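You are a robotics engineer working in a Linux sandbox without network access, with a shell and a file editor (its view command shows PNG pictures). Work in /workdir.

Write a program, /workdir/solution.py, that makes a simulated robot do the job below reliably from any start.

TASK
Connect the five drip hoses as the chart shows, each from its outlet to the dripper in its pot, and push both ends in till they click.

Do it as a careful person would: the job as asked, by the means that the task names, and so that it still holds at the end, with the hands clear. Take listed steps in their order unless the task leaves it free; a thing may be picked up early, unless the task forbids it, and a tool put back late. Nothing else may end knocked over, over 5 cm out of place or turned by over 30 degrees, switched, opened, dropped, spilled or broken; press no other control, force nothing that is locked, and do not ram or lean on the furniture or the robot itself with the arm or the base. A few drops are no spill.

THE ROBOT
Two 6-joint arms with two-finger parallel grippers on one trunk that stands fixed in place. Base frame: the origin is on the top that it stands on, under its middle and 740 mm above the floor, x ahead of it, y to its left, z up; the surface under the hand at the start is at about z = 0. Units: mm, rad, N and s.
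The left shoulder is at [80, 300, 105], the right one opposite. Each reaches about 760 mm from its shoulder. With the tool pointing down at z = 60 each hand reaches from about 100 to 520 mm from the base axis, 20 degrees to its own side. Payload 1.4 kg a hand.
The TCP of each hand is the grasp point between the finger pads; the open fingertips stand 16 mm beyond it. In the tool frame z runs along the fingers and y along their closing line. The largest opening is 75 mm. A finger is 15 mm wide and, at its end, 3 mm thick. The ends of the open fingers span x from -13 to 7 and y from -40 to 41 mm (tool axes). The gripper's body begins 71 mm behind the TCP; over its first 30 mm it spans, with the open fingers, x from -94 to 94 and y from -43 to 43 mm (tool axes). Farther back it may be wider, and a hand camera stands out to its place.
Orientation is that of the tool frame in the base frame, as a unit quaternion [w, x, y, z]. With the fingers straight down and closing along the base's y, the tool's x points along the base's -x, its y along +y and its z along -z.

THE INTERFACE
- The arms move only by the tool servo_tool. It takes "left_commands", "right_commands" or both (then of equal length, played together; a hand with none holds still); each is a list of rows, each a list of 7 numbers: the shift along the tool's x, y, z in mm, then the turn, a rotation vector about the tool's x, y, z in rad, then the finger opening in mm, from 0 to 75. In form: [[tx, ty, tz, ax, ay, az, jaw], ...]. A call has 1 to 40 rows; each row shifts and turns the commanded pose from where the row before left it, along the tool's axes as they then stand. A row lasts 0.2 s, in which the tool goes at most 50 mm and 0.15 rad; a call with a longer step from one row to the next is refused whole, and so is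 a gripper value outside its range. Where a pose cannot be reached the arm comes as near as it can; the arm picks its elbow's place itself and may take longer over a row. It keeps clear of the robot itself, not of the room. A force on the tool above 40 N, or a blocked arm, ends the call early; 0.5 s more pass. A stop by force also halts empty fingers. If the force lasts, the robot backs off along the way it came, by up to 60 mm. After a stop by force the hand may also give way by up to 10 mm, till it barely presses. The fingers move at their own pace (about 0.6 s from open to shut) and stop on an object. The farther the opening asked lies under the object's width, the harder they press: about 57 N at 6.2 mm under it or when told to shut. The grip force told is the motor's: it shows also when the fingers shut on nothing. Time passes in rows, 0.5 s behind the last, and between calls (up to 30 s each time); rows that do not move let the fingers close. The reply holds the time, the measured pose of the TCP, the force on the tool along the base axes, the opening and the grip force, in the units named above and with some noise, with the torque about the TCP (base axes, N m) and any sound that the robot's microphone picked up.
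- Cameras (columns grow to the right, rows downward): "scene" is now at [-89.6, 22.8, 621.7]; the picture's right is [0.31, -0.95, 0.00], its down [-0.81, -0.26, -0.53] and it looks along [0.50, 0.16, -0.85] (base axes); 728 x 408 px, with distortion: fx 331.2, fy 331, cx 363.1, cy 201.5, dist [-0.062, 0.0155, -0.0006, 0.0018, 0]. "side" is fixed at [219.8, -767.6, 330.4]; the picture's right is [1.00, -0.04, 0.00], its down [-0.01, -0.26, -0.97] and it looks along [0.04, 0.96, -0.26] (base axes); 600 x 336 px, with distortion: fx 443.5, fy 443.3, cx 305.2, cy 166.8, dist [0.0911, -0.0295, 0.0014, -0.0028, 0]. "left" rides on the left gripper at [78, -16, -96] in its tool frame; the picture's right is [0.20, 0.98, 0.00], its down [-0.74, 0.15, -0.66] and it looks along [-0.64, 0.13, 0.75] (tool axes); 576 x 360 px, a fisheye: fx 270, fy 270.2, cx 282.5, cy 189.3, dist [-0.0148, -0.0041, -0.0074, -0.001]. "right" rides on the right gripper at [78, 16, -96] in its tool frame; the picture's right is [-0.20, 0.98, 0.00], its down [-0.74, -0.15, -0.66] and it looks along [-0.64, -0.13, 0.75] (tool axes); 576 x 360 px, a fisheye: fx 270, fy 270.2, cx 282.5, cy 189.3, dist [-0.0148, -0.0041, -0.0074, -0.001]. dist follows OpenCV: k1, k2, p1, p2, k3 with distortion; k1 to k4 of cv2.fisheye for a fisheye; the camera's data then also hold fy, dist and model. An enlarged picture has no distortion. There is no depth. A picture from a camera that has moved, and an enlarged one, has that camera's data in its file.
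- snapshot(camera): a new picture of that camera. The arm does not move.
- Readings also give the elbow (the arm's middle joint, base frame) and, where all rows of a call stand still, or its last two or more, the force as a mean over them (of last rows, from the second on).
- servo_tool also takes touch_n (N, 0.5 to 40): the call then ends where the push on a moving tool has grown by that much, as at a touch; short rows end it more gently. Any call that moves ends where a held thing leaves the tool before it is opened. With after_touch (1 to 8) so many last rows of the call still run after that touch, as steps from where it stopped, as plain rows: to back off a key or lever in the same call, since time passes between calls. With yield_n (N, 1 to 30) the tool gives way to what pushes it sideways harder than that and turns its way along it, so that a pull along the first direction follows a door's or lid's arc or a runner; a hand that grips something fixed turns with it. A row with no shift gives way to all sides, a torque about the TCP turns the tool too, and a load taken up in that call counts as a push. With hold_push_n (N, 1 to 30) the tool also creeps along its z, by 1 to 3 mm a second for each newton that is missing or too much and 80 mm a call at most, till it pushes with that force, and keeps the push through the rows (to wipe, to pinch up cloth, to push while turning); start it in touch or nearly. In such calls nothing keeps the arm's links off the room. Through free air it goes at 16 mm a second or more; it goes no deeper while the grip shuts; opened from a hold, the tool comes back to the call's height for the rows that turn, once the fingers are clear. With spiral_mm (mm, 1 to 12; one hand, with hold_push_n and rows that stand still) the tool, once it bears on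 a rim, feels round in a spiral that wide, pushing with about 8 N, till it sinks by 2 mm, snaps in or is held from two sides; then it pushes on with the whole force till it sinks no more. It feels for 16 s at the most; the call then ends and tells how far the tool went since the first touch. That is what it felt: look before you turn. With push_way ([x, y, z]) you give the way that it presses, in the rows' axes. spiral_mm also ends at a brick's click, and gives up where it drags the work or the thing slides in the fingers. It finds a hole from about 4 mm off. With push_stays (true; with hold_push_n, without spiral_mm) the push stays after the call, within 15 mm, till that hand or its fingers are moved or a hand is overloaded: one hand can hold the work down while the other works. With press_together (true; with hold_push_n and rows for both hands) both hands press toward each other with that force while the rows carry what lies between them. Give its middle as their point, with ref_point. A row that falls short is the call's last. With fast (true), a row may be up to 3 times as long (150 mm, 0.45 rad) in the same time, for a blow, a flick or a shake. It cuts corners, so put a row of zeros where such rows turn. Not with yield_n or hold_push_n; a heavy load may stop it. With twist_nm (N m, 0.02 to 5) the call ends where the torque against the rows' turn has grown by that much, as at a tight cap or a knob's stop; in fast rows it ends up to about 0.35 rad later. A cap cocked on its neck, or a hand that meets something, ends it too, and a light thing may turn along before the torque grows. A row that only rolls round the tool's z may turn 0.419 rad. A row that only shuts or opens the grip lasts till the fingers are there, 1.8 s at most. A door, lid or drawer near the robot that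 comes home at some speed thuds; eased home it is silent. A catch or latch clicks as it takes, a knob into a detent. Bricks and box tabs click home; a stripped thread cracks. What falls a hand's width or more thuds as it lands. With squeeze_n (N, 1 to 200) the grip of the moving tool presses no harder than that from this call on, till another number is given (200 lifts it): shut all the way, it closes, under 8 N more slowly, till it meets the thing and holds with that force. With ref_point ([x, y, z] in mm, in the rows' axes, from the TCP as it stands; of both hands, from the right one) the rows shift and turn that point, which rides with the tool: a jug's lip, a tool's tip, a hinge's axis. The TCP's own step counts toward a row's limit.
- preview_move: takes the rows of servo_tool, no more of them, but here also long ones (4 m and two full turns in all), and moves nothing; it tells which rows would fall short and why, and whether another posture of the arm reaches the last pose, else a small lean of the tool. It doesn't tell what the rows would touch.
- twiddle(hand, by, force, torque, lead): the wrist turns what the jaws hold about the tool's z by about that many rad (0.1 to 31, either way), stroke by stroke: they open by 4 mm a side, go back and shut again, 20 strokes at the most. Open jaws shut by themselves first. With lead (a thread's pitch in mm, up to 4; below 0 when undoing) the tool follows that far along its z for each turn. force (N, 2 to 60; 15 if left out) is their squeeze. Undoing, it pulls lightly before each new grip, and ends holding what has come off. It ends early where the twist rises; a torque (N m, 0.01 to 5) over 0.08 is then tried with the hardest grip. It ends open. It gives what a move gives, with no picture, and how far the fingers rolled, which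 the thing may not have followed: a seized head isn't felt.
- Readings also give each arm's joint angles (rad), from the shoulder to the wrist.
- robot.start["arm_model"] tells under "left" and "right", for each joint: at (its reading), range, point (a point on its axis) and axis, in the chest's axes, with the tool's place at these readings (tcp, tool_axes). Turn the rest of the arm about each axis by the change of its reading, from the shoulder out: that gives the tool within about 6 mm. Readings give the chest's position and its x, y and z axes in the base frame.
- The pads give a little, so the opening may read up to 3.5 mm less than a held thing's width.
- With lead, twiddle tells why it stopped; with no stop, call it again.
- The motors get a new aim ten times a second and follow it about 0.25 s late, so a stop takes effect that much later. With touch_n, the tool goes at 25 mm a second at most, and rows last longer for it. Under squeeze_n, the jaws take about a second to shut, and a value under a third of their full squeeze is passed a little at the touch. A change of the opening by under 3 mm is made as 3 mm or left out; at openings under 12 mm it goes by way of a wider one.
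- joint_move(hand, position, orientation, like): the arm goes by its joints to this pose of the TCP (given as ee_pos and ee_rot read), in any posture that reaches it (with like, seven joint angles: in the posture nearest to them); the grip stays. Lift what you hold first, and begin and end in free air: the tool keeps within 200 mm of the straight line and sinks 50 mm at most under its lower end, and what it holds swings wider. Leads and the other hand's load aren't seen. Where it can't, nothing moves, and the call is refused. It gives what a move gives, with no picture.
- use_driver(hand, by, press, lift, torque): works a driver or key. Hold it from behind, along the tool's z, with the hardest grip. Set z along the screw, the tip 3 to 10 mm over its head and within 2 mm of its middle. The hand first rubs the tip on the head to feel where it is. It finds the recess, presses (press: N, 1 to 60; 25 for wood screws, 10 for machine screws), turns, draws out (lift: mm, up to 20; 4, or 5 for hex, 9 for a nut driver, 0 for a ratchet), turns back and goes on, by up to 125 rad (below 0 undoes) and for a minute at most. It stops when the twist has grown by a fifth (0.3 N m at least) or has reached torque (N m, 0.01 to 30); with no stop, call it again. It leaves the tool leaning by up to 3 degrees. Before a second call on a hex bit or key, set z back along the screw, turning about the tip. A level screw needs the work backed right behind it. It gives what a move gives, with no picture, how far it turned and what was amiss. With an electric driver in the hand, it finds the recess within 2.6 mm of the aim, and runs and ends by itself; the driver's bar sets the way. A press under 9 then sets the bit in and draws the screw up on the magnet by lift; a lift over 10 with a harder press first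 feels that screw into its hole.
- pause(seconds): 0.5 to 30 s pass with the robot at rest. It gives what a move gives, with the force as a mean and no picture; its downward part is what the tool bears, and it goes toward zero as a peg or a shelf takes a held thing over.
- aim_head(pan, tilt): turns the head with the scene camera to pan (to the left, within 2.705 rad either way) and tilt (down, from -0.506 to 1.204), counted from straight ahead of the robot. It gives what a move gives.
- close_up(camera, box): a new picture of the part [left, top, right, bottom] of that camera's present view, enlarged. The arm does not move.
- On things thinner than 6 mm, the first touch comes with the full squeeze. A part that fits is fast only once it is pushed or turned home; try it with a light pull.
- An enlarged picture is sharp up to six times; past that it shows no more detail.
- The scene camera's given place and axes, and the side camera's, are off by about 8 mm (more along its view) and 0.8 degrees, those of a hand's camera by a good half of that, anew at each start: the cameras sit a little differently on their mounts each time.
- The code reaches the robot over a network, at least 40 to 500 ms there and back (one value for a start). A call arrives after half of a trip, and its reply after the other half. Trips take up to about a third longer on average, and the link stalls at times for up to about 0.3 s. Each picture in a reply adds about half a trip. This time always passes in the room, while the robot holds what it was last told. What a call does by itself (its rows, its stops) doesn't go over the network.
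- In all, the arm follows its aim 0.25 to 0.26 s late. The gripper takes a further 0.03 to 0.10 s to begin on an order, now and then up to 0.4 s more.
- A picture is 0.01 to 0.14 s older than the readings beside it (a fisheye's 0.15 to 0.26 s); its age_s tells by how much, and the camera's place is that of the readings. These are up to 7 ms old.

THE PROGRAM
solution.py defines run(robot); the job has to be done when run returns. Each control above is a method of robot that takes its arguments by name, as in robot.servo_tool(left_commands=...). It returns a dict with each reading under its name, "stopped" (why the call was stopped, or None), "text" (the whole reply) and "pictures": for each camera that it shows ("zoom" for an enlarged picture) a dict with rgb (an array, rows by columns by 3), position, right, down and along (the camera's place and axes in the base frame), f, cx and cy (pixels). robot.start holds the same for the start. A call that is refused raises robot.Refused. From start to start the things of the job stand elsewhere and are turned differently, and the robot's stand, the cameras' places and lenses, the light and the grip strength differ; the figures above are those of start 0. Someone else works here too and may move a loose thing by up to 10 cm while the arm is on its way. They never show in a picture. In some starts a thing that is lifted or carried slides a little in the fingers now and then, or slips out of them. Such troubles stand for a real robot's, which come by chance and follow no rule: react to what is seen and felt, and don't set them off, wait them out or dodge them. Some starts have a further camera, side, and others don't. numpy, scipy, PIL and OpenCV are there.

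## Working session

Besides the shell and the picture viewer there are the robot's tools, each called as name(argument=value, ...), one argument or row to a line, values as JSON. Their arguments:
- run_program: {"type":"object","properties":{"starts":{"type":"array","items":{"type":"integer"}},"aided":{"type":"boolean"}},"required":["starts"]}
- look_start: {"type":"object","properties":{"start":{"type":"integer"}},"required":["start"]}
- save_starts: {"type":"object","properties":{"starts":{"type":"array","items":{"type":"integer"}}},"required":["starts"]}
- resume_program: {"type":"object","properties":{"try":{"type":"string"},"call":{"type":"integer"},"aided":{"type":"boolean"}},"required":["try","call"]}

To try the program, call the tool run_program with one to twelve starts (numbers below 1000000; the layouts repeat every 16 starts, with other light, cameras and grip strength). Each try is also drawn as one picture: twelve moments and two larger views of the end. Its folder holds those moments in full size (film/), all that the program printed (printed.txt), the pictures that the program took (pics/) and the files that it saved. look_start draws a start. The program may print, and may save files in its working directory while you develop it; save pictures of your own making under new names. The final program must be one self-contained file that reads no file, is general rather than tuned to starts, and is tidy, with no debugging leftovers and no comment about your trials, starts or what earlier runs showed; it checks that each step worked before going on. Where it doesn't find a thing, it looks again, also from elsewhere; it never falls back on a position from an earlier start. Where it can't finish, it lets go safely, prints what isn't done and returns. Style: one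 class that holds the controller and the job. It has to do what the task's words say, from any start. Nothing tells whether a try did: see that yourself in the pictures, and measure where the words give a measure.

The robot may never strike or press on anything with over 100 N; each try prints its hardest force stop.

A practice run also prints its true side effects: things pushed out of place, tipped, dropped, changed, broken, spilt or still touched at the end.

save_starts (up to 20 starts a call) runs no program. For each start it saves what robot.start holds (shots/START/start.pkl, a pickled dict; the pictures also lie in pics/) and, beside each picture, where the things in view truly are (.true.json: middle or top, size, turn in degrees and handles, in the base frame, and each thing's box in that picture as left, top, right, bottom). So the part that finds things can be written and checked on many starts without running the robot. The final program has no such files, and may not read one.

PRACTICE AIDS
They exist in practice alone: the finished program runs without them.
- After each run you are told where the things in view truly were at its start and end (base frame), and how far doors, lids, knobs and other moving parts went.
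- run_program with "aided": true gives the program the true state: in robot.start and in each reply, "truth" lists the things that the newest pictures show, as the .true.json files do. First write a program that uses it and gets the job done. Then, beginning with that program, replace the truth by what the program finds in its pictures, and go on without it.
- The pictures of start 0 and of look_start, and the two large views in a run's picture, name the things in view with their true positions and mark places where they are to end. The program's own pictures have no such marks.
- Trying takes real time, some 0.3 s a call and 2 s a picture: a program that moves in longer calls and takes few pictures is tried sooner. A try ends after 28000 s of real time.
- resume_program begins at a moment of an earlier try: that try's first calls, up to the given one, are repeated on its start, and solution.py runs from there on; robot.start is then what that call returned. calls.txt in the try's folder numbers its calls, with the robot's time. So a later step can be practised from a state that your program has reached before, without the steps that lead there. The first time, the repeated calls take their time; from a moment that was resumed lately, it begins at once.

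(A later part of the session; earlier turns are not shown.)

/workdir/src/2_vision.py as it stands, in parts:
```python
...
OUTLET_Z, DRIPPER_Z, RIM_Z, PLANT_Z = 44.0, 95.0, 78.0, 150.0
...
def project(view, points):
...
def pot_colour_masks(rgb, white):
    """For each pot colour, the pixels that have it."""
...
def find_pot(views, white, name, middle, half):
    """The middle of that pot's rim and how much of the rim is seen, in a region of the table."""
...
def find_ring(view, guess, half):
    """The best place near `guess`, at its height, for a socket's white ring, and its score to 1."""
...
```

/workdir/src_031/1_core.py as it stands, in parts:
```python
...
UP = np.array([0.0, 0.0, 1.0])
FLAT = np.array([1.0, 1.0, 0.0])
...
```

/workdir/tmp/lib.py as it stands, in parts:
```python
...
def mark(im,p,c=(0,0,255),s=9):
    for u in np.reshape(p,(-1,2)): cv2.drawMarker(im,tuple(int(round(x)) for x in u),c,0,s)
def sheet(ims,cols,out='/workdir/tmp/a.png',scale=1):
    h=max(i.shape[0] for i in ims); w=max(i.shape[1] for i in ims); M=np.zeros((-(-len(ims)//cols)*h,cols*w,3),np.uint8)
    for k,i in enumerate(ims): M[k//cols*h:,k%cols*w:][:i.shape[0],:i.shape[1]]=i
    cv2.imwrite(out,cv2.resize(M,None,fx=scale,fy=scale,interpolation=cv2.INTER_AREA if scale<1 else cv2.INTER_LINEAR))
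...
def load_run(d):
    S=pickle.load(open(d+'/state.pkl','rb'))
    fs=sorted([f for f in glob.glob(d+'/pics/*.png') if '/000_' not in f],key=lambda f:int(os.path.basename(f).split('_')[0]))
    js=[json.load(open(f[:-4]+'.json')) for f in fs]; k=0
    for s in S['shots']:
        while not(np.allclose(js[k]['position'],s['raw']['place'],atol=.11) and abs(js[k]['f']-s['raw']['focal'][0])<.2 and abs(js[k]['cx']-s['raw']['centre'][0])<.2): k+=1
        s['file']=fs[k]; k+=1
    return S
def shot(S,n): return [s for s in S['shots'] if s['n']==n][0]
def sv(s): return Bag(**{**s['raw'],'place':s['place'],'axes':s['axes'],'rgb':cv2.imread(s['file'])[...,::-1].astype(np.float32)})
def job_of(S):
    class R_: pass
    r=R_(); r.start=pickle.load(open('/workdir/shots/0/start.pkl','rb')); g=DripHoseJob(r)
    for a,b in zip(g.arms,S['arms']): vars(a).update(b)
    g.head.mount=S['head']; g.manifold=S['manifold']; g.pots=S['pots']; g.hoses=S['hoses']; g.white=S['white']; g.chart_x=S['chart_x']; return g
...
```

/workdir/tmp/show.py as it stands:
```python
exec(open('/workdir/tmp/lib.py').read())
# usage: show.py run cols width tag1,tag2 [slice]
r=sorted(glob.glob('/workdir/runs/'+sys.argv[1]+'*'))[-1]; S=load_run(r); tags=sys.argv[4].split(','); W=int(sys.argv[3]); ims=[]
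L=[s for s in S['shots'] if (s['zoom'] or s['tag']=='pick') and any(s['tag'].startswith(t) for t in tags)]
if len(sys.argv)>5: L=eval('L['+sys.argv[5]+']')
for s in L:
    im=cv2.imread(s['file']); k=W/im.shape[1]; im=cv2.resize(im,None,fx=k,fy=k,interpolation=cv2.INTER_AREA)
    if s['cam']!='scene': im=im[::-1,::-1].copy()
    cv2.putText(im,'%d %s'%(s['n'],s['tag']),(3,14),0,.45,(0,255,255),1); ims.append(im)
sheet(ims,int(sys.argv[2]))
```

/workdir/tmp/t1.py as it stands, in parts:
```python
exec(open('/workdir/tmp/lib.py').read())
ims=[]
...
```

```bash
cd /workdir && tmp/sum.sh 042
```

```text
## 042_start177
[62] brown R o4 [ 349 -303] 10 | w-3.1 T 16: SNAP 28:
[96] brown L yellow [310 135] -10 | w-4.4 T 16: SNAP 28:
[129] green L o1 [271 157] -10 | w-3.5 T 16: 28: SNAP 30:
[167] green R blue [ 295 -262] 10 | w0.2 w-1.2 w-0.5 w-1. w-4.4 T 16: 28: 30: 30: 32:2 32:1 32:3 32:3 32:4 SNAP 32:6
[248] white L o3 [220 274] -10 | w-2.8 T 16: 28: 30: 30: 32:5 32:2 SNAP 32:1
[298] white R purple [ 269 -174] 10 | w-2.9 T 16: 28: 30: 30: 32:3 SNAP 32:0
[340] grey R o5 [ 246 -226] 10 | w-3.8 T 16: SNAP 28:
[381] grey R orange [170 158] 10 | w-3.7 T 16: 28: SNAP 30:
[416] black L MOVE [391 209] 12 [275 204] 100 |
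[437] black L o2 [271 207] -10 | w-2.7 T 16: 28: SNAP 30:
[495] black L red [ 358 -142] -10 | w-2.7 T 16: 28: 30: 30: 32:4 32:4 32:4 SNAP 32:3 
end 546 890 ring  0.10 0.19 0.16 0.26 0.00 0.14 0.26 0.10 0.13 0.07
## 042_start178
[60] brown R o4 [ 197 -126] 10 | w-4.4 T 16: 28: 30: 30: SNAP 32:0
[98] brown L yellow [244 318] -10 | w-4.5 T 16: SNAP 28:
[133] white L o3 [194 165] -10 | w-4.4 T 16: SNAP 28:
[169] grey L o5 [177 303] -10 | [186] FAIL The grey hose outlet 5 is not to be seen
[200] green R o1 [ 286 -284] 20 | w-4.6 [221] FAIL The green hose a pose is out of reach
[229] green L o1 None -10 | T 16: SNAP 28:
[245] black L o2 [248 258] -10 | [260] FAIL The black hose outlet 2 is not to be seen
[274] grey L o5 [184 338] -30 | [288] FAIL The grey hose its pin is not to be seen in the fingers
[301] white R MOVE [ 248 -253] 12 [ 155 -155] -125 |
[324] white R purple [ 153 -157] 10 | w-3.6 T 16: SNAP 28:
[359] black L MOVE [246 255] 12 [200 219] 84 |
[382] black R MOVE [ 324 -183] 12 [ 215 -185] -86 |
[404] black R MOVE [ 234 -158] 12 [ 185 -185] -90 |
[426] black R MOVE [ 204 -150] 12 [ 170 -170] -92 |
[449] black R o2 [ 193 -140] 10 | [462] FAIL The black hose outlet 2 is not to be seen
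[476] black R o2 [ 181 -142] 30 | [476] Traceback (most recent call last):
  File "solution.py", line 1571, in run
  File "solution.py", line 1498, in run
  File "solution.py", line 1470, in attempt
  File "solution.py", line 1490, in connect_all
  File "solution.py", line 1553, in say
KeyError: 'dev abort' 
end 476 710 ring 
## 042_start179
[60] brown R o4 [ 281 -324] 10 | w-4.4 T 16: SNAP 28:
[96] brown L yellow [319 128] -10 | w-4.8 T 16: SNAP 28:
[132] black R o2 [ 361 -274] 10 | w-4.9 T 16: SNAP 28:
[168] black L red [353 172] -10 | w-4. T 16: SNAP 28:
[205] green L o1 [280 216] -10 | w-3.3 T 16: SNAP 28:
[240] green R blue [ 274 -234] 10 | w-4.2 T 16: SNAP 28:
[277] grey R o5 [ 259 -394] 10 | w-3.7 T 16: 28: 30: 30: SNAP 32:1
[317] grey R orange [180 47] 10 | w-3.2 T 16: 28: SNAP 30:
[357] white L MOVE [381 -31] 12 [260 54] -137 | [359] FAIL The white hose it is not where it was seen
[391] white L MOVE [381 -31] 12 [110 69] 157 | [393] FAIL The white hose it is not where it was seen
[425] white L MOVE [381 -31] 12 [110 69] 158 | [427] FAIL The white hose it is not where it was seen
[459] white L MOVE [381 -31] 12 [110 69] 157 | [461] FAIL The white hose it is not where it was seen
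[493] white L MOVE [381 -31] 12 [110 69] 158 | [495] FAIL The white hose it is not where it was seen
[527] white L MOVE [381 -31] 12 [110 69] 157 | [527] Traceback (most recent call last):
  File "solution.py", line 1571, in run
  File "solution.py", line 1498, in run
  File "solution.py", line 1470, in attempt
  File "solution.py", line 1490, in connect_all
  File "solution.py", line 1553, in say
KeyError: 'dev abort' 
end 527 989 ring  0.02 0.26 0.01 0.25 0.03 0.28 0.03 0.26 -0.00 0.26
## 042_start181
[62] white L o3 [150 183] -10 | w-2.9 T 16: SNAP 28:
[101] white R purple [ 197 -277] 10 | w-3.4 T 16: 28: 30: 30: 32:4 SNAP 32:1
[141] green R o1 [ 368 -305] 10 | w-3.9 T 16: SNAP 28:
[179] black R o2 [ 333 -185] 10 | w-5.1 T 16: SNAP 28:
[215] black L red [352 260] -10 | w-4.4 T 16: SNAP 28:
[254] grey R o5 [ 265 -377] 10 | w-3.4 T 16: 28: SNAP 30:
[291] brown R o4 [ 261 -200] 10 | w-2.9 T 16: 28: SNAP 30:
[328] grey R orange [229 83] 10 | [348] !! row 23 (right hand): the arm was blocked None [348] FAIL The grey hose the right arm stopped: stopped in row 23 (right hand): the arm was blocked
[363] brown L yellow [322 237] -10 | w-3.1 T 16: 28: SNAP 30:
[403] grey R orange [227 66] 10 | [416] FAIL The grey hose the orange pot is not to be seen
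[431] grey R orange [228 64] 30 | w-4.2 T 16: SNAP 28:
[469] green L MOVE [297 133] 12 [185 174] 155 |
[492] green R blue [184 177] 30 | [515] !! row 23 (right hand): the arm was blocked None [515] FAIL The green hose the right arm stopped: stopped in row 23 (right hand): the arm was blocked
[530] green L blue [177 165] -40 | [550] !! row 25 (left hand): the arm was blocked None [550] FAIL The green hose the left arm stopped: stopped in row 25 (left hand): the arm was blocked
[565] green R blue [159 181] 10 | w0.2 w-4.7 T 16: SNAP 28: 
end 629 1047 ring  0.14 0.26 -0.02 0.17 0.32 -0.00 0.24 0.14 0.23 -0.00
```

View /workdir/runs/042_start178/film.png

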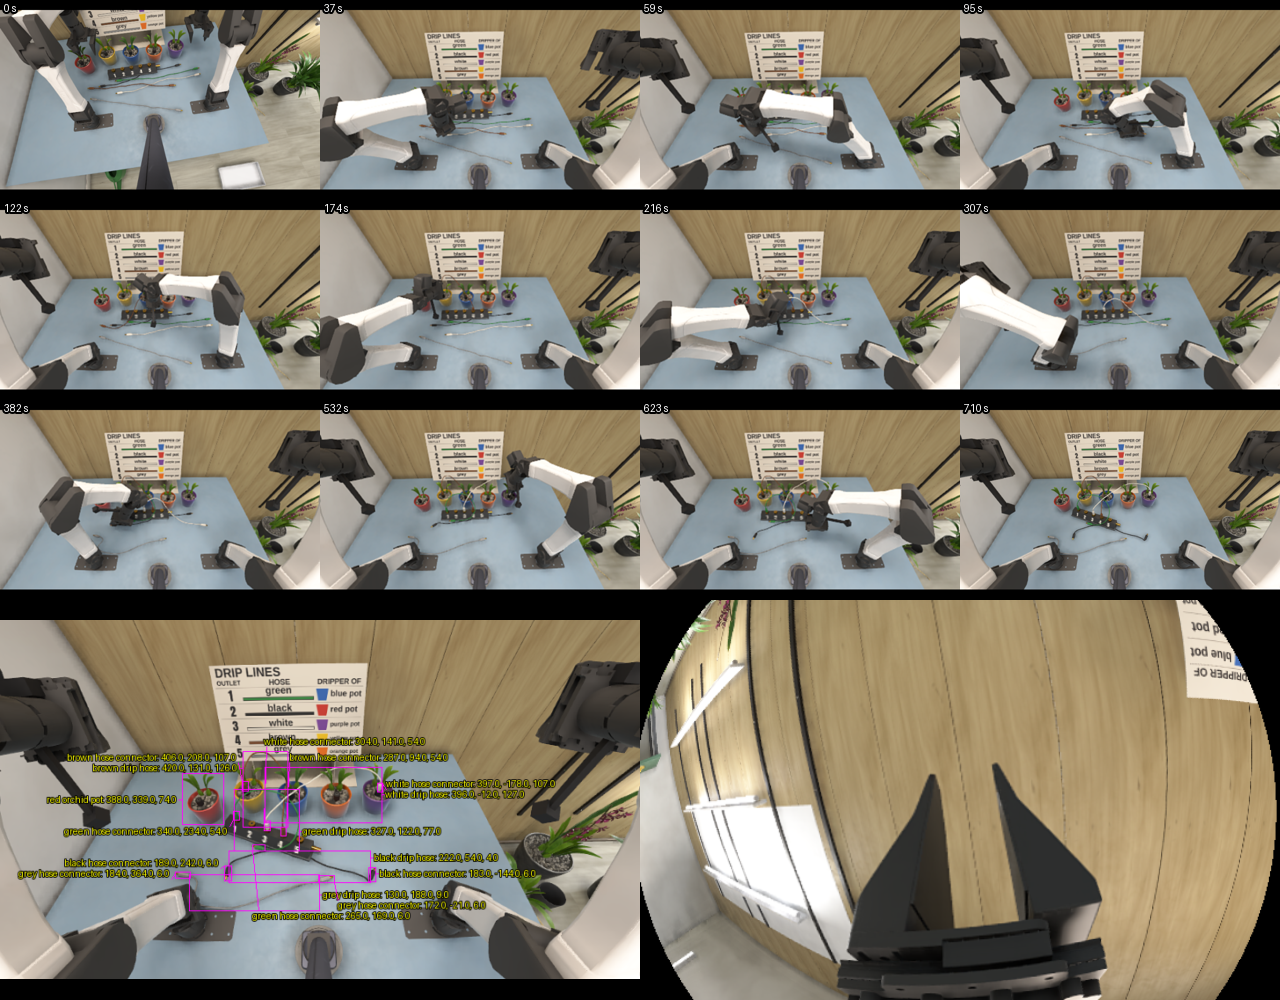

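```bash
cd /workdir && sed -n '/^\[169/,/^\[301/p' runs/042_start178/log.txt | cut -c1-170; python3 tmp/show.py 042_start178 6 260 hand,set,again '14:44'
```

```text
[169 248] green [(269, 167, 90, 1.06, 64), (286, -284, -81, 1.02, 0)]
[169 248] black [(248, 258, 92, 0.98, 0), (324, -183, -80, 0.96, 0)]
[169 248] white [(248, -255, -97, 0.96, 0)]
[169 248] brown []
[169 248] grey [(55, -134, -105, 0.99, 0), (177, 303, 73, 0.91, 0)]
[169 248] == grey left PLUG outlet 5 [177.3 303.2   6. ] -10
[171 255] seen [1.3 2.5 0. ] -0.1 0.87
[180 266] down off [-0.3 -0.3  0.6] w 23.1 F [-0.9, 1.7, -0.2]
[181 268] shut off [-0.3  0.1  0.8] w 10.8 F [-0.4, -0.5, 0.8]
[183 269] pin [-1.7 -0.3 -0.9] [-0.7  0.2  1.3] 0.46
[186 277] pin [0.1 0.1 0.1] [-0.6  0.2  1. ] 0.67
[186 277] socket [ -9.2  -3.4 -11. ] 0.00
[186 277] FAIL The grey hose outlet 5 is not to be seen
[198 309] digits [ 0.2 -0.   0. ]
[200 309] green [(269, 167, 90, 1.07, 56), (286, -284, -81, 1.01, 0)]
[200 309] black [(248, 258, 92, 0.96, 0), (324, -183, -80, 0.96, 0)]
[200 309] white [(248, -255, -97, 0.96, 0)]
[200 309] brown []
[200 309] grey [(168, -19, -75, 0.97, 0), (184, 337, 78, 0.9, 0)]
[200 309] == green right PLUG outlet 1 [ 286.7 -284.2    6. ] 20
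[202 316] seen [ 0.7 -1.7  0. ] -2.0 1.11
[207 321] down off [-1.8 -1.6 -4.2] w 22.8 F [-1.1, -0.7, 0.2]
[208 323] shut off [-1.9 -1.4 -4.2] w 11.2 F [-0.4, -0.1, -0.2]
[210 324] pin [-0.9  0.3 -0.4] [-0.8 -0.1  1.7] 0.58
[213 331] pin [0.1 0.  0.1] [ 0.3  0.1 -0.7] 0.67
[213 331] socket [ 4.8  0.7 -4.7] 0.50
[215 333] pin [-0.1 -0.1 -0. ] [ 0.3  0.1 -0.6] 0.58
[215 333] socket [-0.5 -0.2  0.8] 0.40
[218 336] lowered off [-0.8 -0.5  0. ] w 11.2 F [-1.8, -3.6, 0.4]
[220 342] worked off [-3.5  0.7 -4.6] w 11.2 F [0.6, -2.2, 0.6]
[221 344] FAIL The green hose a pose is out of reach
[227 353] digits [-0.7 -0.4  0. ]
[229 353] green [(276, 156, 90, 1.08, 0)]
[229 353] black [(248, 258, 92, 0.97, 0), (324, -183, -80, 0.97, 0)]
[229 353] white [(248, -252, -101, 0.97, 0)]
[229 353] brown []
[229 353] grey [(168, -19, -75, 0.97, 0), (184, 337, 78, 0.9, 0)]
[229 353] == green left PLUG outlet 1 None -10
[232 359] socket [-1.6  1.8 -2.6] 0.45
[233 360] pivoted off [-0.2  0.1 -0.9] w 30.1 F [-3.5, 0.4, -1.9]
[234 360] tilt 
[236 364] push 16 1 0  off [-5.6  0.4 -4.1] w 11.5 F [2.7, -2.4, 13.0]
[237 364] !! servo_tool None snap
[237 367] push 28 2 0  off [-6.1  1.  -9.1] w 11.5 F [2.9, -2.1, 14.4]
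[243 375] digits [-0.4 -0.3  0. ]
[245 375] green [(276, 156, 90, 1.1, 0)]
[245 375] black [(248, 258, 91, 0.98, 0), (324, -183, -80, 0.96, 0)]
[245 375] white [(248, -253, -101, 0.97, 0)]
[245 375] brown []
[245 375] grey [(168, -19, -75, 0.98, 0), (184, 337, 78, 0.89, 0)]
[245 375] == black left PLUG outlet 2 [248.  258.5   6. ] -10
[247 382] seen [2.7 2.4 0. ] -1.1 1.04
[252 387] down off [-1.9  1.2 -4.7] w 23.4 F [-1.5, 0.9, 1.7]
[253 389] shut off [-1.8  1.2 -4.6] w 11.2 F [0.0, 1.0, 1.3]
[255 390] pin [-1.7  0.2 -1. ] [ 0. -0. -0.] 0.53
[258 396] pin [ 0.   0.2 -0. ] [-0.6  0.2  1. ] 0.59
[258 396] socket [ 3.5  2.7 -1.4] 0.41
[260 398] pin [-0.1  0.1 -0.1] [-0.2  0.   0.3] 0.52
[260 398] socket [-0.6 -0.6 -2.4] 0.27
[260 398] FAIL The black hose outlet 2 is not to be seen
[272 420] digits [-0.3 -0.3  0. ]
[274 420] green [(276, 156, 90, 1.11, 108)]
[274 420] black [(246, 255, 128, 1.0, 0), (324, -183, -80, 0.95, 0)]
[274 420] white [(248, -253, -101, 0.97, 0)]
[274 420] brown []
[274 420] grey [(168, -19, -75, 0.99, 0), (184, 338, 77, 0.91, 0)]
[274 420] == grey left PLUG outlet 5 [184.3 338.2   6. ] -30
[276 427] seen [2.  2.2 0. ] -0.2 0.89
[285 438] down off [-2.8  3.8 -0.5] w 24.1 F [-1.9, -6.1, 8.7]
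[286 440] shut off [-5.1  6.8 -1.6] w 10.8 F [0.7, -1.6, 5.0]
[288 441] pin [-2.9  0.6 -1.7] [-0.1  0.   0.3] 0.23
[288 441] FAIL The grey hose its pin is not to be seen in the fingers
[299 462] digits [-0.3 -0.3  0. ]
[301 462] green [(276, 156, 90, 1.11, 105)]
```

View /workdir/tmp/a.png

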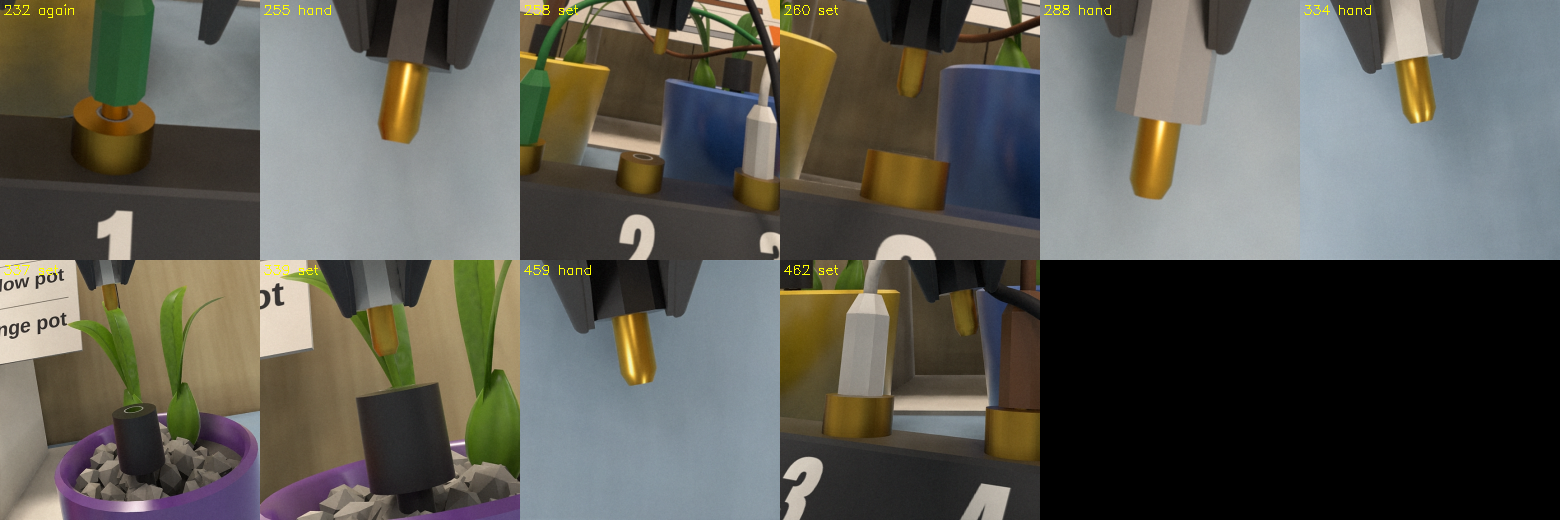

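```bash
cd /workdir && cat tmp/lib.py; python3 - <<'P'
exec(open('/workdir/tmp/lib.py').read())
S=load_run('/workdir/runs/042_start178')
ims=[]
for s in S['shots']:
    if s['n'] in (183,186,213,215,276) or (s['tag']=='table' and s['n'] in (59,60,168,169,356,357,358,359,380,381,382,447,448,449)):
        im=cv2.imread(s['file']); k=390/im.shape[1]; im=cv2.resize(im,None,fx=k,fy=k,interpolation=cv2.INTER_AREA)
        if s['cam']!='scene': im=im[::-1,::-1].copy()
        cv2.putText(im,'%d %s'%(s['n'],s['tag']),(3,14),0,.45,(0,255,255),1); ims.append(im)
sheet(ims,4)
P
grep digits runs/042_start178/log.txt
```

```text
import glob,json,pickle,sys,time
exec(compile(''.join(open(f).read() for f in sorted(glob.glob('/workdir/src/*.py'))),'SRC','exec'))
np.set_printoptions(precision=2,suppress=True,linewidth=170)
def lv(path):
    p=json.load(open(path[:-4]+'.json')); p['rgb']=cv2.imread(path)[...,::-1]; return view_of(p)
def bgr(v): return np.clip(getattr(v,'rgb',v),0,255).astype(np.uint8)[...,::-1].copy()
def mark(im,p,c=(0,0,255),s=9):
    for u in np.reshape(p,(-1,2)): cv2.drawMarker(im,tuple(int(round(x)) for x in u),c,0,s)
def sheet(ims,cols,out='/workdir/tmp/a.png',scale=1):
    h=max(i.shape[0] for i in ims); w=max(i.shape[1] for i in ims); M=np.zeros((-(-len(ims)//cols)*h,cols*w,3),np.uint8)
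    for k,i in enumerate(ims): M[k//cols*h:,k%cols*w:][:i.shape[0],:i.shape[1]]=i
    cv2.imwrite(out,cv2.resize(M,None,fx=scale,fy=scale,interpolation=cv2.INTER_AREA if scale<1 else cv2.INTER_LINEAR))
import os
def load_run(d):
    S=pickle.load(open(d+'/state.pkl','rb'))
    fs=sorted([f for f in glob.glob(d+'/pics/*.png') if '/000_' not in f],key=lambda f:int(os.path.basename(f).split('_')[0]))
    js=[json.load(open(f[:-4]+'.json')) for f in fs]; k=0
    for s in S['shots']:
        while not(np.allclose(js[k]['position'],s['raw']['place'],atol=.11) and abs(js[k]['f']-s['raw']['focal'][0])<.2 and abs(js[k]['cx']-s['raw']['centre'][0])<.2): k+=1
        s['file']=fs[k]; k+=1
    return S
def shot(S,n): return [s for s in S['shots'] if s['n']==n][0]
def sv(s): return Bag(**{**s['raw'],'place':s['place'],'axes':s['axes'],'rgb':cv2.imread(s['file'])[...,::-1].astype(np.float32)})
def job_of(S):
    class R_: pass
    r=R_(); r.start=pickle.load(open('/workdir/shots/0/start.pkl','rb')); g=DripHoseJob(r)
    for a,b in zip(g.arms,S['arms']): vars(a).update(b)
    g.head.mount=S['head']; g.manifold=S['manifold']; g.pots=S['pots']; g.hoses=S['hoses']; g.white=S['white']; g.chart_x=S['chart_x']; return g
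def true_ends(T):
    out=[]
    for t in T:
        if t['name'].endswith('connector'):
            col=t['name'].split()[0]; hs=[x for x in T if x['name']==col+' drip hose']; cc=np.array(t['centre'])
            if not hs: continue
            e=min(hs[0]['corners'],key=lambda k:np.linalg.norm(k-cc)); dd=unit((cc-e)*FLAT); a=np.radians(t['yaw'])
            out.append((col,cc,max([level(a+k*np.pi/2) for k in range(4)],key=lambda v:v@dd)))
    return out
RUNS=['019_start4','020_start17','020_start18','020_start53','020_start90','020_start109','020_start126','022_start35','023_start71','023_start144','023_start156']
[58 81] digits [-0.1 -0.1  0. ]
[95 140] digits [ 0.1 -0.1  0. ]
[131 194] digits [ 0.1 -0.1  0. ]
[167 248] digits [ 0.2 -0.   0. ]
[198 309] digits [ 0.2 -0.   0. ]
[227 353] digits [-0.7 -0.4  0. ]
[243 375] digits [-0.4 -0.3  0. ]
[272 420] digits [-0.3 -0.3  0. ]
[299 462] digits [-0.3 -0.3  0. ]
[321 491] digits [-0.3 -0.3  0. ]
[357 542] digits [-0.4 -0.3  0. ]
[380 574] digits [-0.1 -0.1  0. ]
[402 606] digits [-0.1 -0.1  0. ]
[424 637] digits [-13.    2.7   0. ]
[447 667] digits [-0.   0.1  0. ]
[474 710] digits [-9.7 66.1  0. ]
```

View /workdir/tmp/a.png

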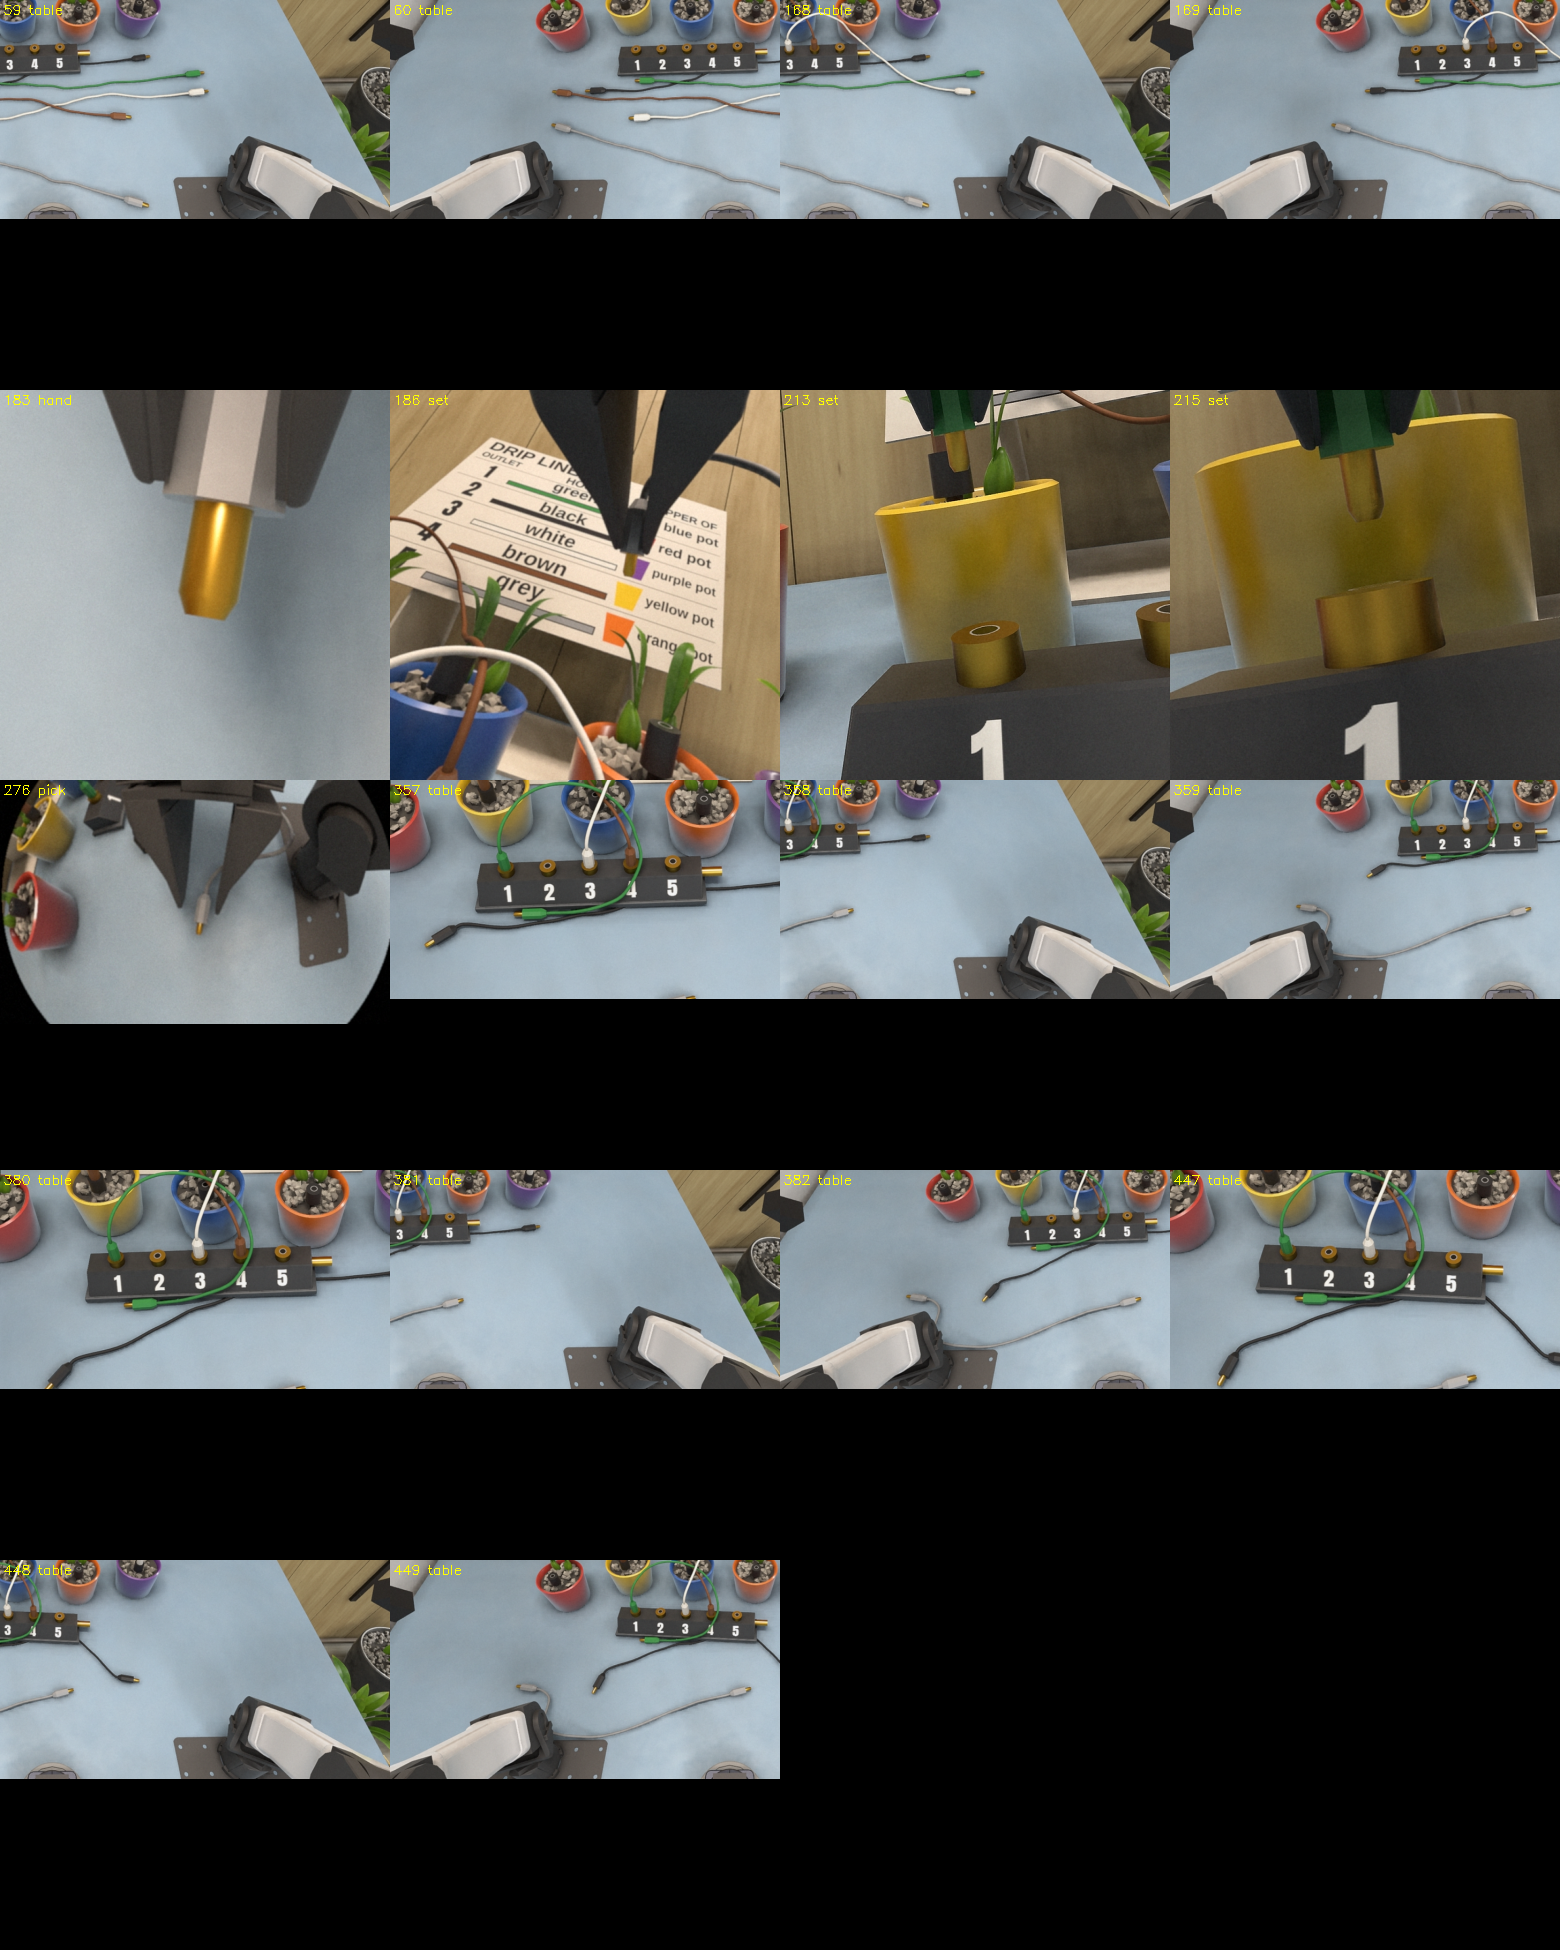

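```bash
cd /workdir && grep -E '^(18[1-9]|19[0-2])\b' runs/042_start178/calls.txt | cut -c1-260; python3 - <<'P'
exec(open('/workdir/tmp/lib.py').read())
S=load_run('/workdir/runs/042_start178')
for n in (183,186): s=shot(S,n); print(n,s['q'],s['tool'][0])
g=job_of(S); print(g.arms[0].limits)
P
sed -n '/^\[340/,/^\[348/p;/^\[41[2-6]/p;/^\[50[5-9]/p;/^\[51[0-5]/p;/^\[54[3-9]/p' runs/042_start181/log.txt | cut -c1-150;  grep -E '^(34[5-8]|51[3-5])\b' runs/042_start181/calls.txt | cut -c1-200
```

```text
181 267.5 s servo_tool
182 269.1 s servo_tool
183 269.2 s close_up
184 275.1 s servo_tool
185 277.0 s servo_tool
186 277.1 s close_up
187 278.7 s servo_tool
188 282.1 s servo_tool
189 289.3 s servo_tool
190 290.7 s servo_tool
191 291.6 s servo_tool
192 298.4 s servo_tool
183 [ 0.97 -0.52  2.5   1.34  1.91 -0.86] [176.13 297.87  78.55]
186 [ 1.19 -0.17  2.15  0.09  2.47  0.63] [315.25  -0.61 178.02]
[[-2.58  3.02]
 [-1.54  2.06]
 [ 0.03  3.05]
 [-1.54  1.54]
 [ 0.03  3.11]
 [-2.06  2.06]]
[340 579] pin [-0.   0.1  0. ] [-0.6 -0.1  1. ] 0.65
[340 579] socket [ 3.  -1.  -2.1] 0.56
[342 581] pin [-0.1 -0.  -0.1] [ 0.1  0.  -0.2] 0.40
[342 581] socket [-0.1 -0.2  0. ] 0.57
[347 587] lowered off [ 0.1 -0.2 -1.7] w 10.9 F [-2.0, 0.4, 1.9]
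[348 587] !! servo_tool stopped in row 23 (right hand): the arm was blocked; the commanded pose is now the measured one None
[413 703] pin [-1.5  0.1 -0.8] [ 0.2  0.  -0.4] 0.55
[416 710] pin [0.2 0.1 0.1] [-1.  -0.2  1.7] 0.67
[416 710] socket [-6.4  1.1 -4. ] 0.27
[416 710] FAIL The grey hose the orange pot is not to be seen
[506 860] pin [-0.2 -0.  -0.1] [ 0.2  0.  -0.3] 0.52
[506 860] socket [ 0.4  0.6 -0.2] 0.50
[514 869] lowered off [-1.2  1.4 -1.1] w 10.9 F [-1.6, 0.2, 1.9]
[515 869] !! servo_tool stopped in row 23 (right hand): the arm was blocked; the commanded pose is now the measured one None
[515 875] FAIL The green hose the right arm stopped: stopped in row 23 (right hand): the arm was blocked; the commanded pose is now the measured one
[543 923] pin [-0.  -0.1  0. ] [0. 0. 0.] 0.73
[543 923] socket [ 4.4  1.8 -3.1] 0.58
[545 926] pin [0.  0.1 0. ] [ 0.3 -0.1 -0.6] 0.58
[545 926] socket [-0.6  0.1  0.4] 0.58
[549 931] lowered off [ 0.2 -0.6  0. ] w 10.9 F [-0.9, 0.0, 2.3]
345 584.7 s servo_tool
346 585.7 s servo_tool
347 587.1 s servo_tool
348 593.0 s servo_tool
513 867.4 s servo_tool
514 868.8 s servo_tool
515 874.8 s servo_tool
```

```bash
cd /workdir && python3 - <<'P'
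exec(open('/workdir/tmp/lib.py').read())
S=load_run('/workdir/runs/042_start181')
ims=[]
for s in S['shots']:
    if s['tag']=='set' and (335<s['n']<350 or 410<s['n']<420 or 500<s['n']<516 or 540<s['n']<551):
        im=cv2.imread(s['file']); k=300/im.shape[1]; im=cv2.resize(im,None,fx=k,fy=k,interpolation=cv2.INTER_AREA)
        if s['cam']!='scene': im=im[::-1,::-1].copy()
        cv2.putText(im,'%d %s'%(s['n'],s['tag']),(3,14),0,.45,(0,255,255),1); ims.append(im)
sheet(ims,5)
P
```

```text
(no output)
```

View /workdir/tmp/a.png

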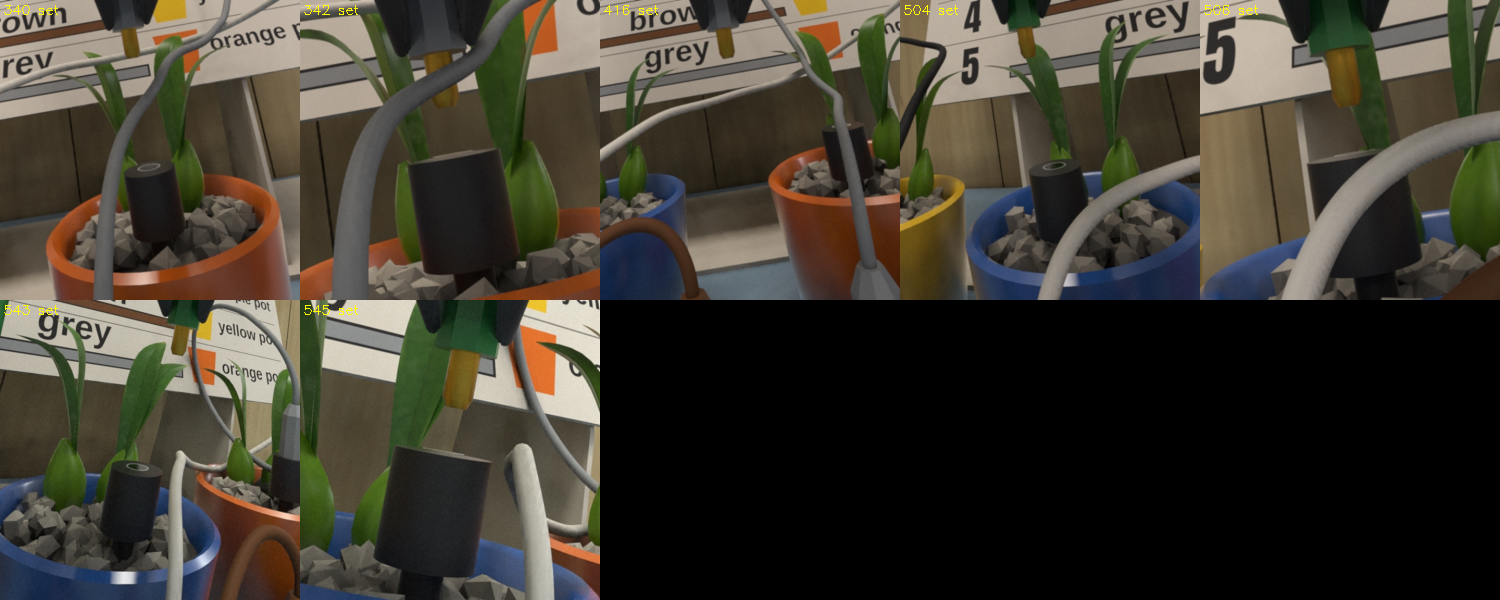

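```bash
cd /workdir && python3 - <<'P'
exec(open('/workdir/tmp/lib.py').read())
S=load_run('/workdir/runs/042_start181')
for s in S['shots']:
    if s['n'] in (340,342,413,416,443,444,445,446): 
        print(s['n'],s['q'],s['tool'][0],s['tool'][1][:,2],[(t['name'][:6],t['centre']) for t in s['truth'] if 'pot' in t['name'] or 'grey hose c' in t['name']])
print({k:(p.middle,p.dripper.place) for k,p in S['pots'].items()})
ims=[]
for s in S['shots']:
    if s['n'] in (328,403,431):
        im=cv2.imread(s['file']); k=500/im.shape[1]; im=cv2.resize(im,None,fx=k,fy=k,interpolation=cv2.INTER_AREA); v=sv(s)
        g=job_of(S); rim,seen=find_pot([v],g.white,'orange',g.pots['orange'].middle,110); ring=find_ring(v,rim*FLAT+DRIPPER_Z*UP,24); print(s['n'],rim,seen,ring)
        mark(im,project(v,ring[0])*k); ims.append(im)
sheet(ims,3)
P
```

```text
340 [ 0.37 -0.02  2.06  0.04  1.71  0.1 ] [ 484.49 -160.34  157.77] [ 0.87  0.15 -0.48] [('grey h', [491.0, -151.0, 158.0]), ('grey h', [433.0, -140.0, 54.0]), ('orange', [516.0, -150.0, 74.0])]
342 [ 0.36  0.03  2.14 -0.09  1.71  0.1 ] [ 488.58 -159.6   127.12] [ 0.87  0.15 -0.47] [('grey h', [496.0, -150.0, 127.0]), ('grey h', [433.0, -140.0, 54.0]), ('orange', [516.0, -150.0, 74.0])]
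413 [0.82 0.53 1.54 1.15 1.04 1.53] [230.1   63.17  67.63] [-0.38  0.28 -0.88] [('grey h', [223.0, 69.0, 55.0]), ('grey h', [433.0, -140.0, 54.0])]
416 [ 0.53 -0.07  2.11  0.07  1.85  0.18] [ 447.23 -118.49  156.37] [ 0.86  0.16 -0.48] [('grey h', [454.0, -110.0, 155.0]), ('grey h', [433.0, -140.0, 54.0]), ('orange', [512.0, -161.0, 74.0])]
443 [ 0.23 -0.02  2.05  0.06  1.28 -0.14] [ 482.23 -162.49  157.86] [ 0.76  0.44 -0.48] [('grey h', [488.0, -152.0, 156.0]), ('grey h', [433.0, -140.0, 54.0]), ('orange', [512.0, -161.0, 74.0])]
445 [ 0.23  0.04  2.13 -0.08  1.28 -0.13] [ 486.63 -161.28  127.1 ] [ 0.76  0.44 -0.47] [('grey h', [494.0, -151.0, 125.0]), ('grey h', [433.0, -140.0, 54.0]), ('orange', [512.0, -161.0, 74.0])]
{'red': (array([465.19, 214.07,  78.  ]), array([456.47, 217.49,  92.82])), 'orange': (array([ 503.19, -163.93,   78.  ]), array([ 497.3 , -157.07,   92.91])), 'yellow': (array([515.19,  82.07,  78.  ]), array([506.5 ,  86.3 ,  91.54])), 'blue': (array([487.19, -51.93,  78.  ]), array([479.93, -50.18,  93.75])), 'purple': (array([ 451.19, -275.93,   78.  ]), array([ 442.44, -275.82,   93.84]))}
328 [ 509.19 -153.93   78.  ] 0.6865346 (array([ 497.19, -155.93,   95.  ]), np.float32(1.0))
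403 [ 393.19 -273.93   78.  ] 0.0 (array([ 369.59, -277.93,   95.  ]), np.float32(0.0))
431 [ 503.19 -163.93   78.  ] 0.6664373 (array([ 495.19, -158.73,   95.  ]), np.float32(1.0))
```

View /workdir/tmp/a.png

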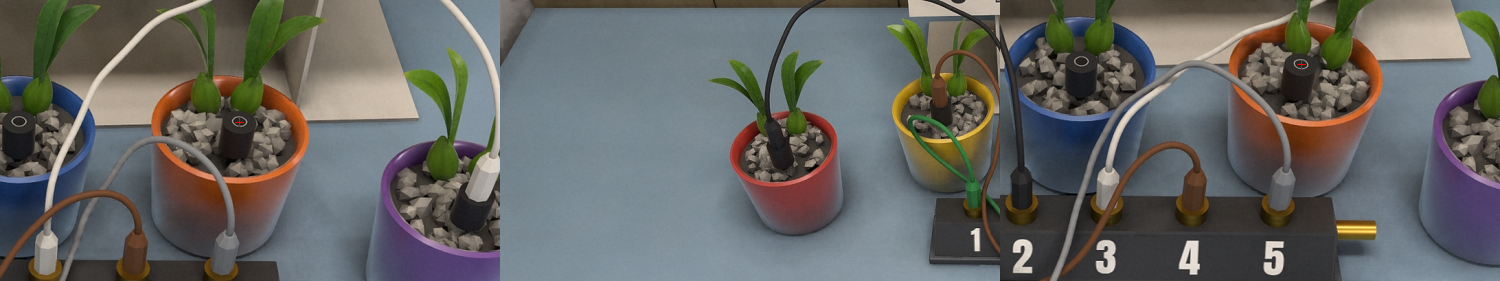

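```bash
cd /workdir && python3 - <<'P'
exec(open('/workdir/tmp/lib.py').read())
S=load_run('/workdir/runs/042_start181')
ims=[]
for s in S['shots']:
    if s['n'] in (400,401,402):
        im=cv2.imread(s['file']); k=500/im.shape[1]; im=cv2.resize(im,None,fx=k,fy=k,interpolation=cv2.INTER_AREA); v=sv(s)
        g=job_of(S); rim,seen=find_pot([v],g.white,'orange',g.pots['orange'].middle,110); ring=find_ring(v,rim*FLAT+DRIPPER_Z*UP,24); print(s['n'],rim,seen,ring)
        m=pot_colour_masks(v.rgb,g.white)['orange']; m=cv2.resize(np.uint8(m)*255,im.shape[1::-1]); 
        mark(im,project(v,ring[0])*k); ims+= [im,np.dstack([m]*3)]
print(g.white)
sheet(ims[::2]+ims[1::2],3)
P
```

```text
400 [ 459.19 -115.93   78.  ] 0.3050278 (array([ 472.39, -105.53,   95.  ]), np.float32(0.42676413))
401 [ 393.19 -155.93   78.  ] 0.19269796 (array([ 375.99, -164.33,   95.  ]), np.float32(0.14236754))
402 [ 459.19 -115.93   78.  ] 0.2858369 (array([ 465.19, -132.73,   95.  ]), np.float32(0.39955187))
[201.75 191.04 180.47]
```

View /workdir/tmp/a.png

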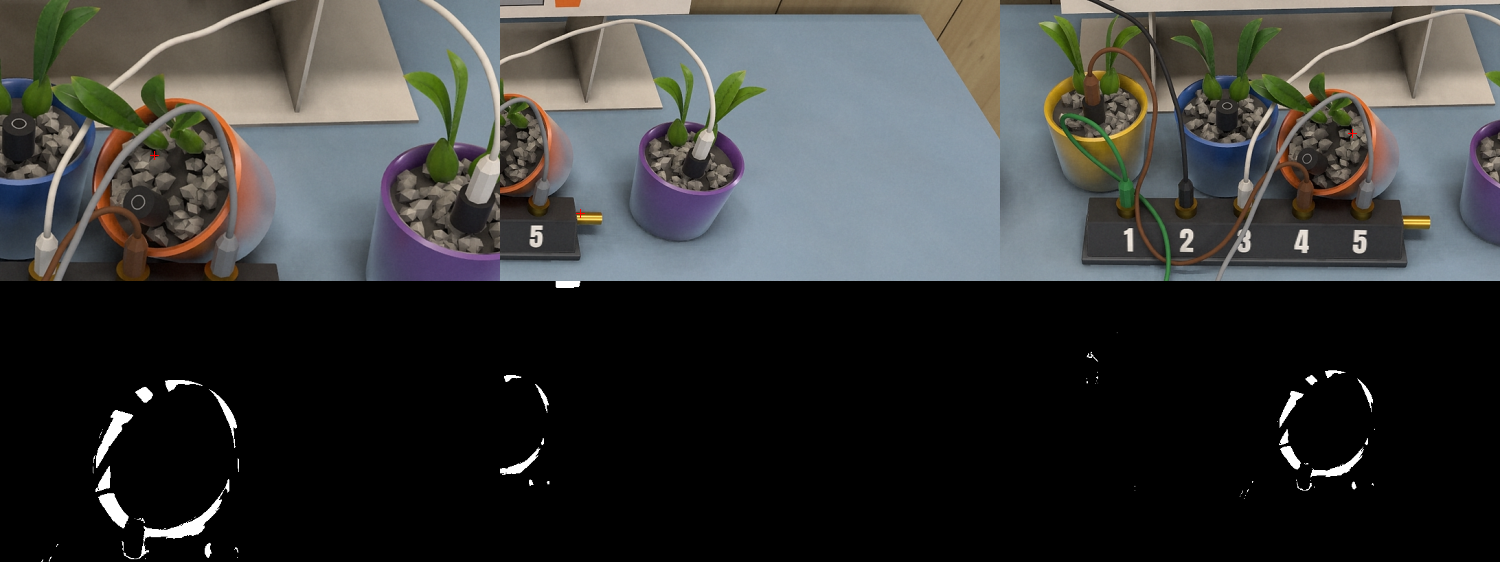

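```bash
cd /workdir && cat > solution.py <<'P'
def run(robot):
    s=robot.start
    print(s.get('text')[:1500])
    print({k:v for k,v in s.items() if k not in ('text','pictures','truth','arm_model') and not k.startswith('right')})
P
```

```text
(no output)
```

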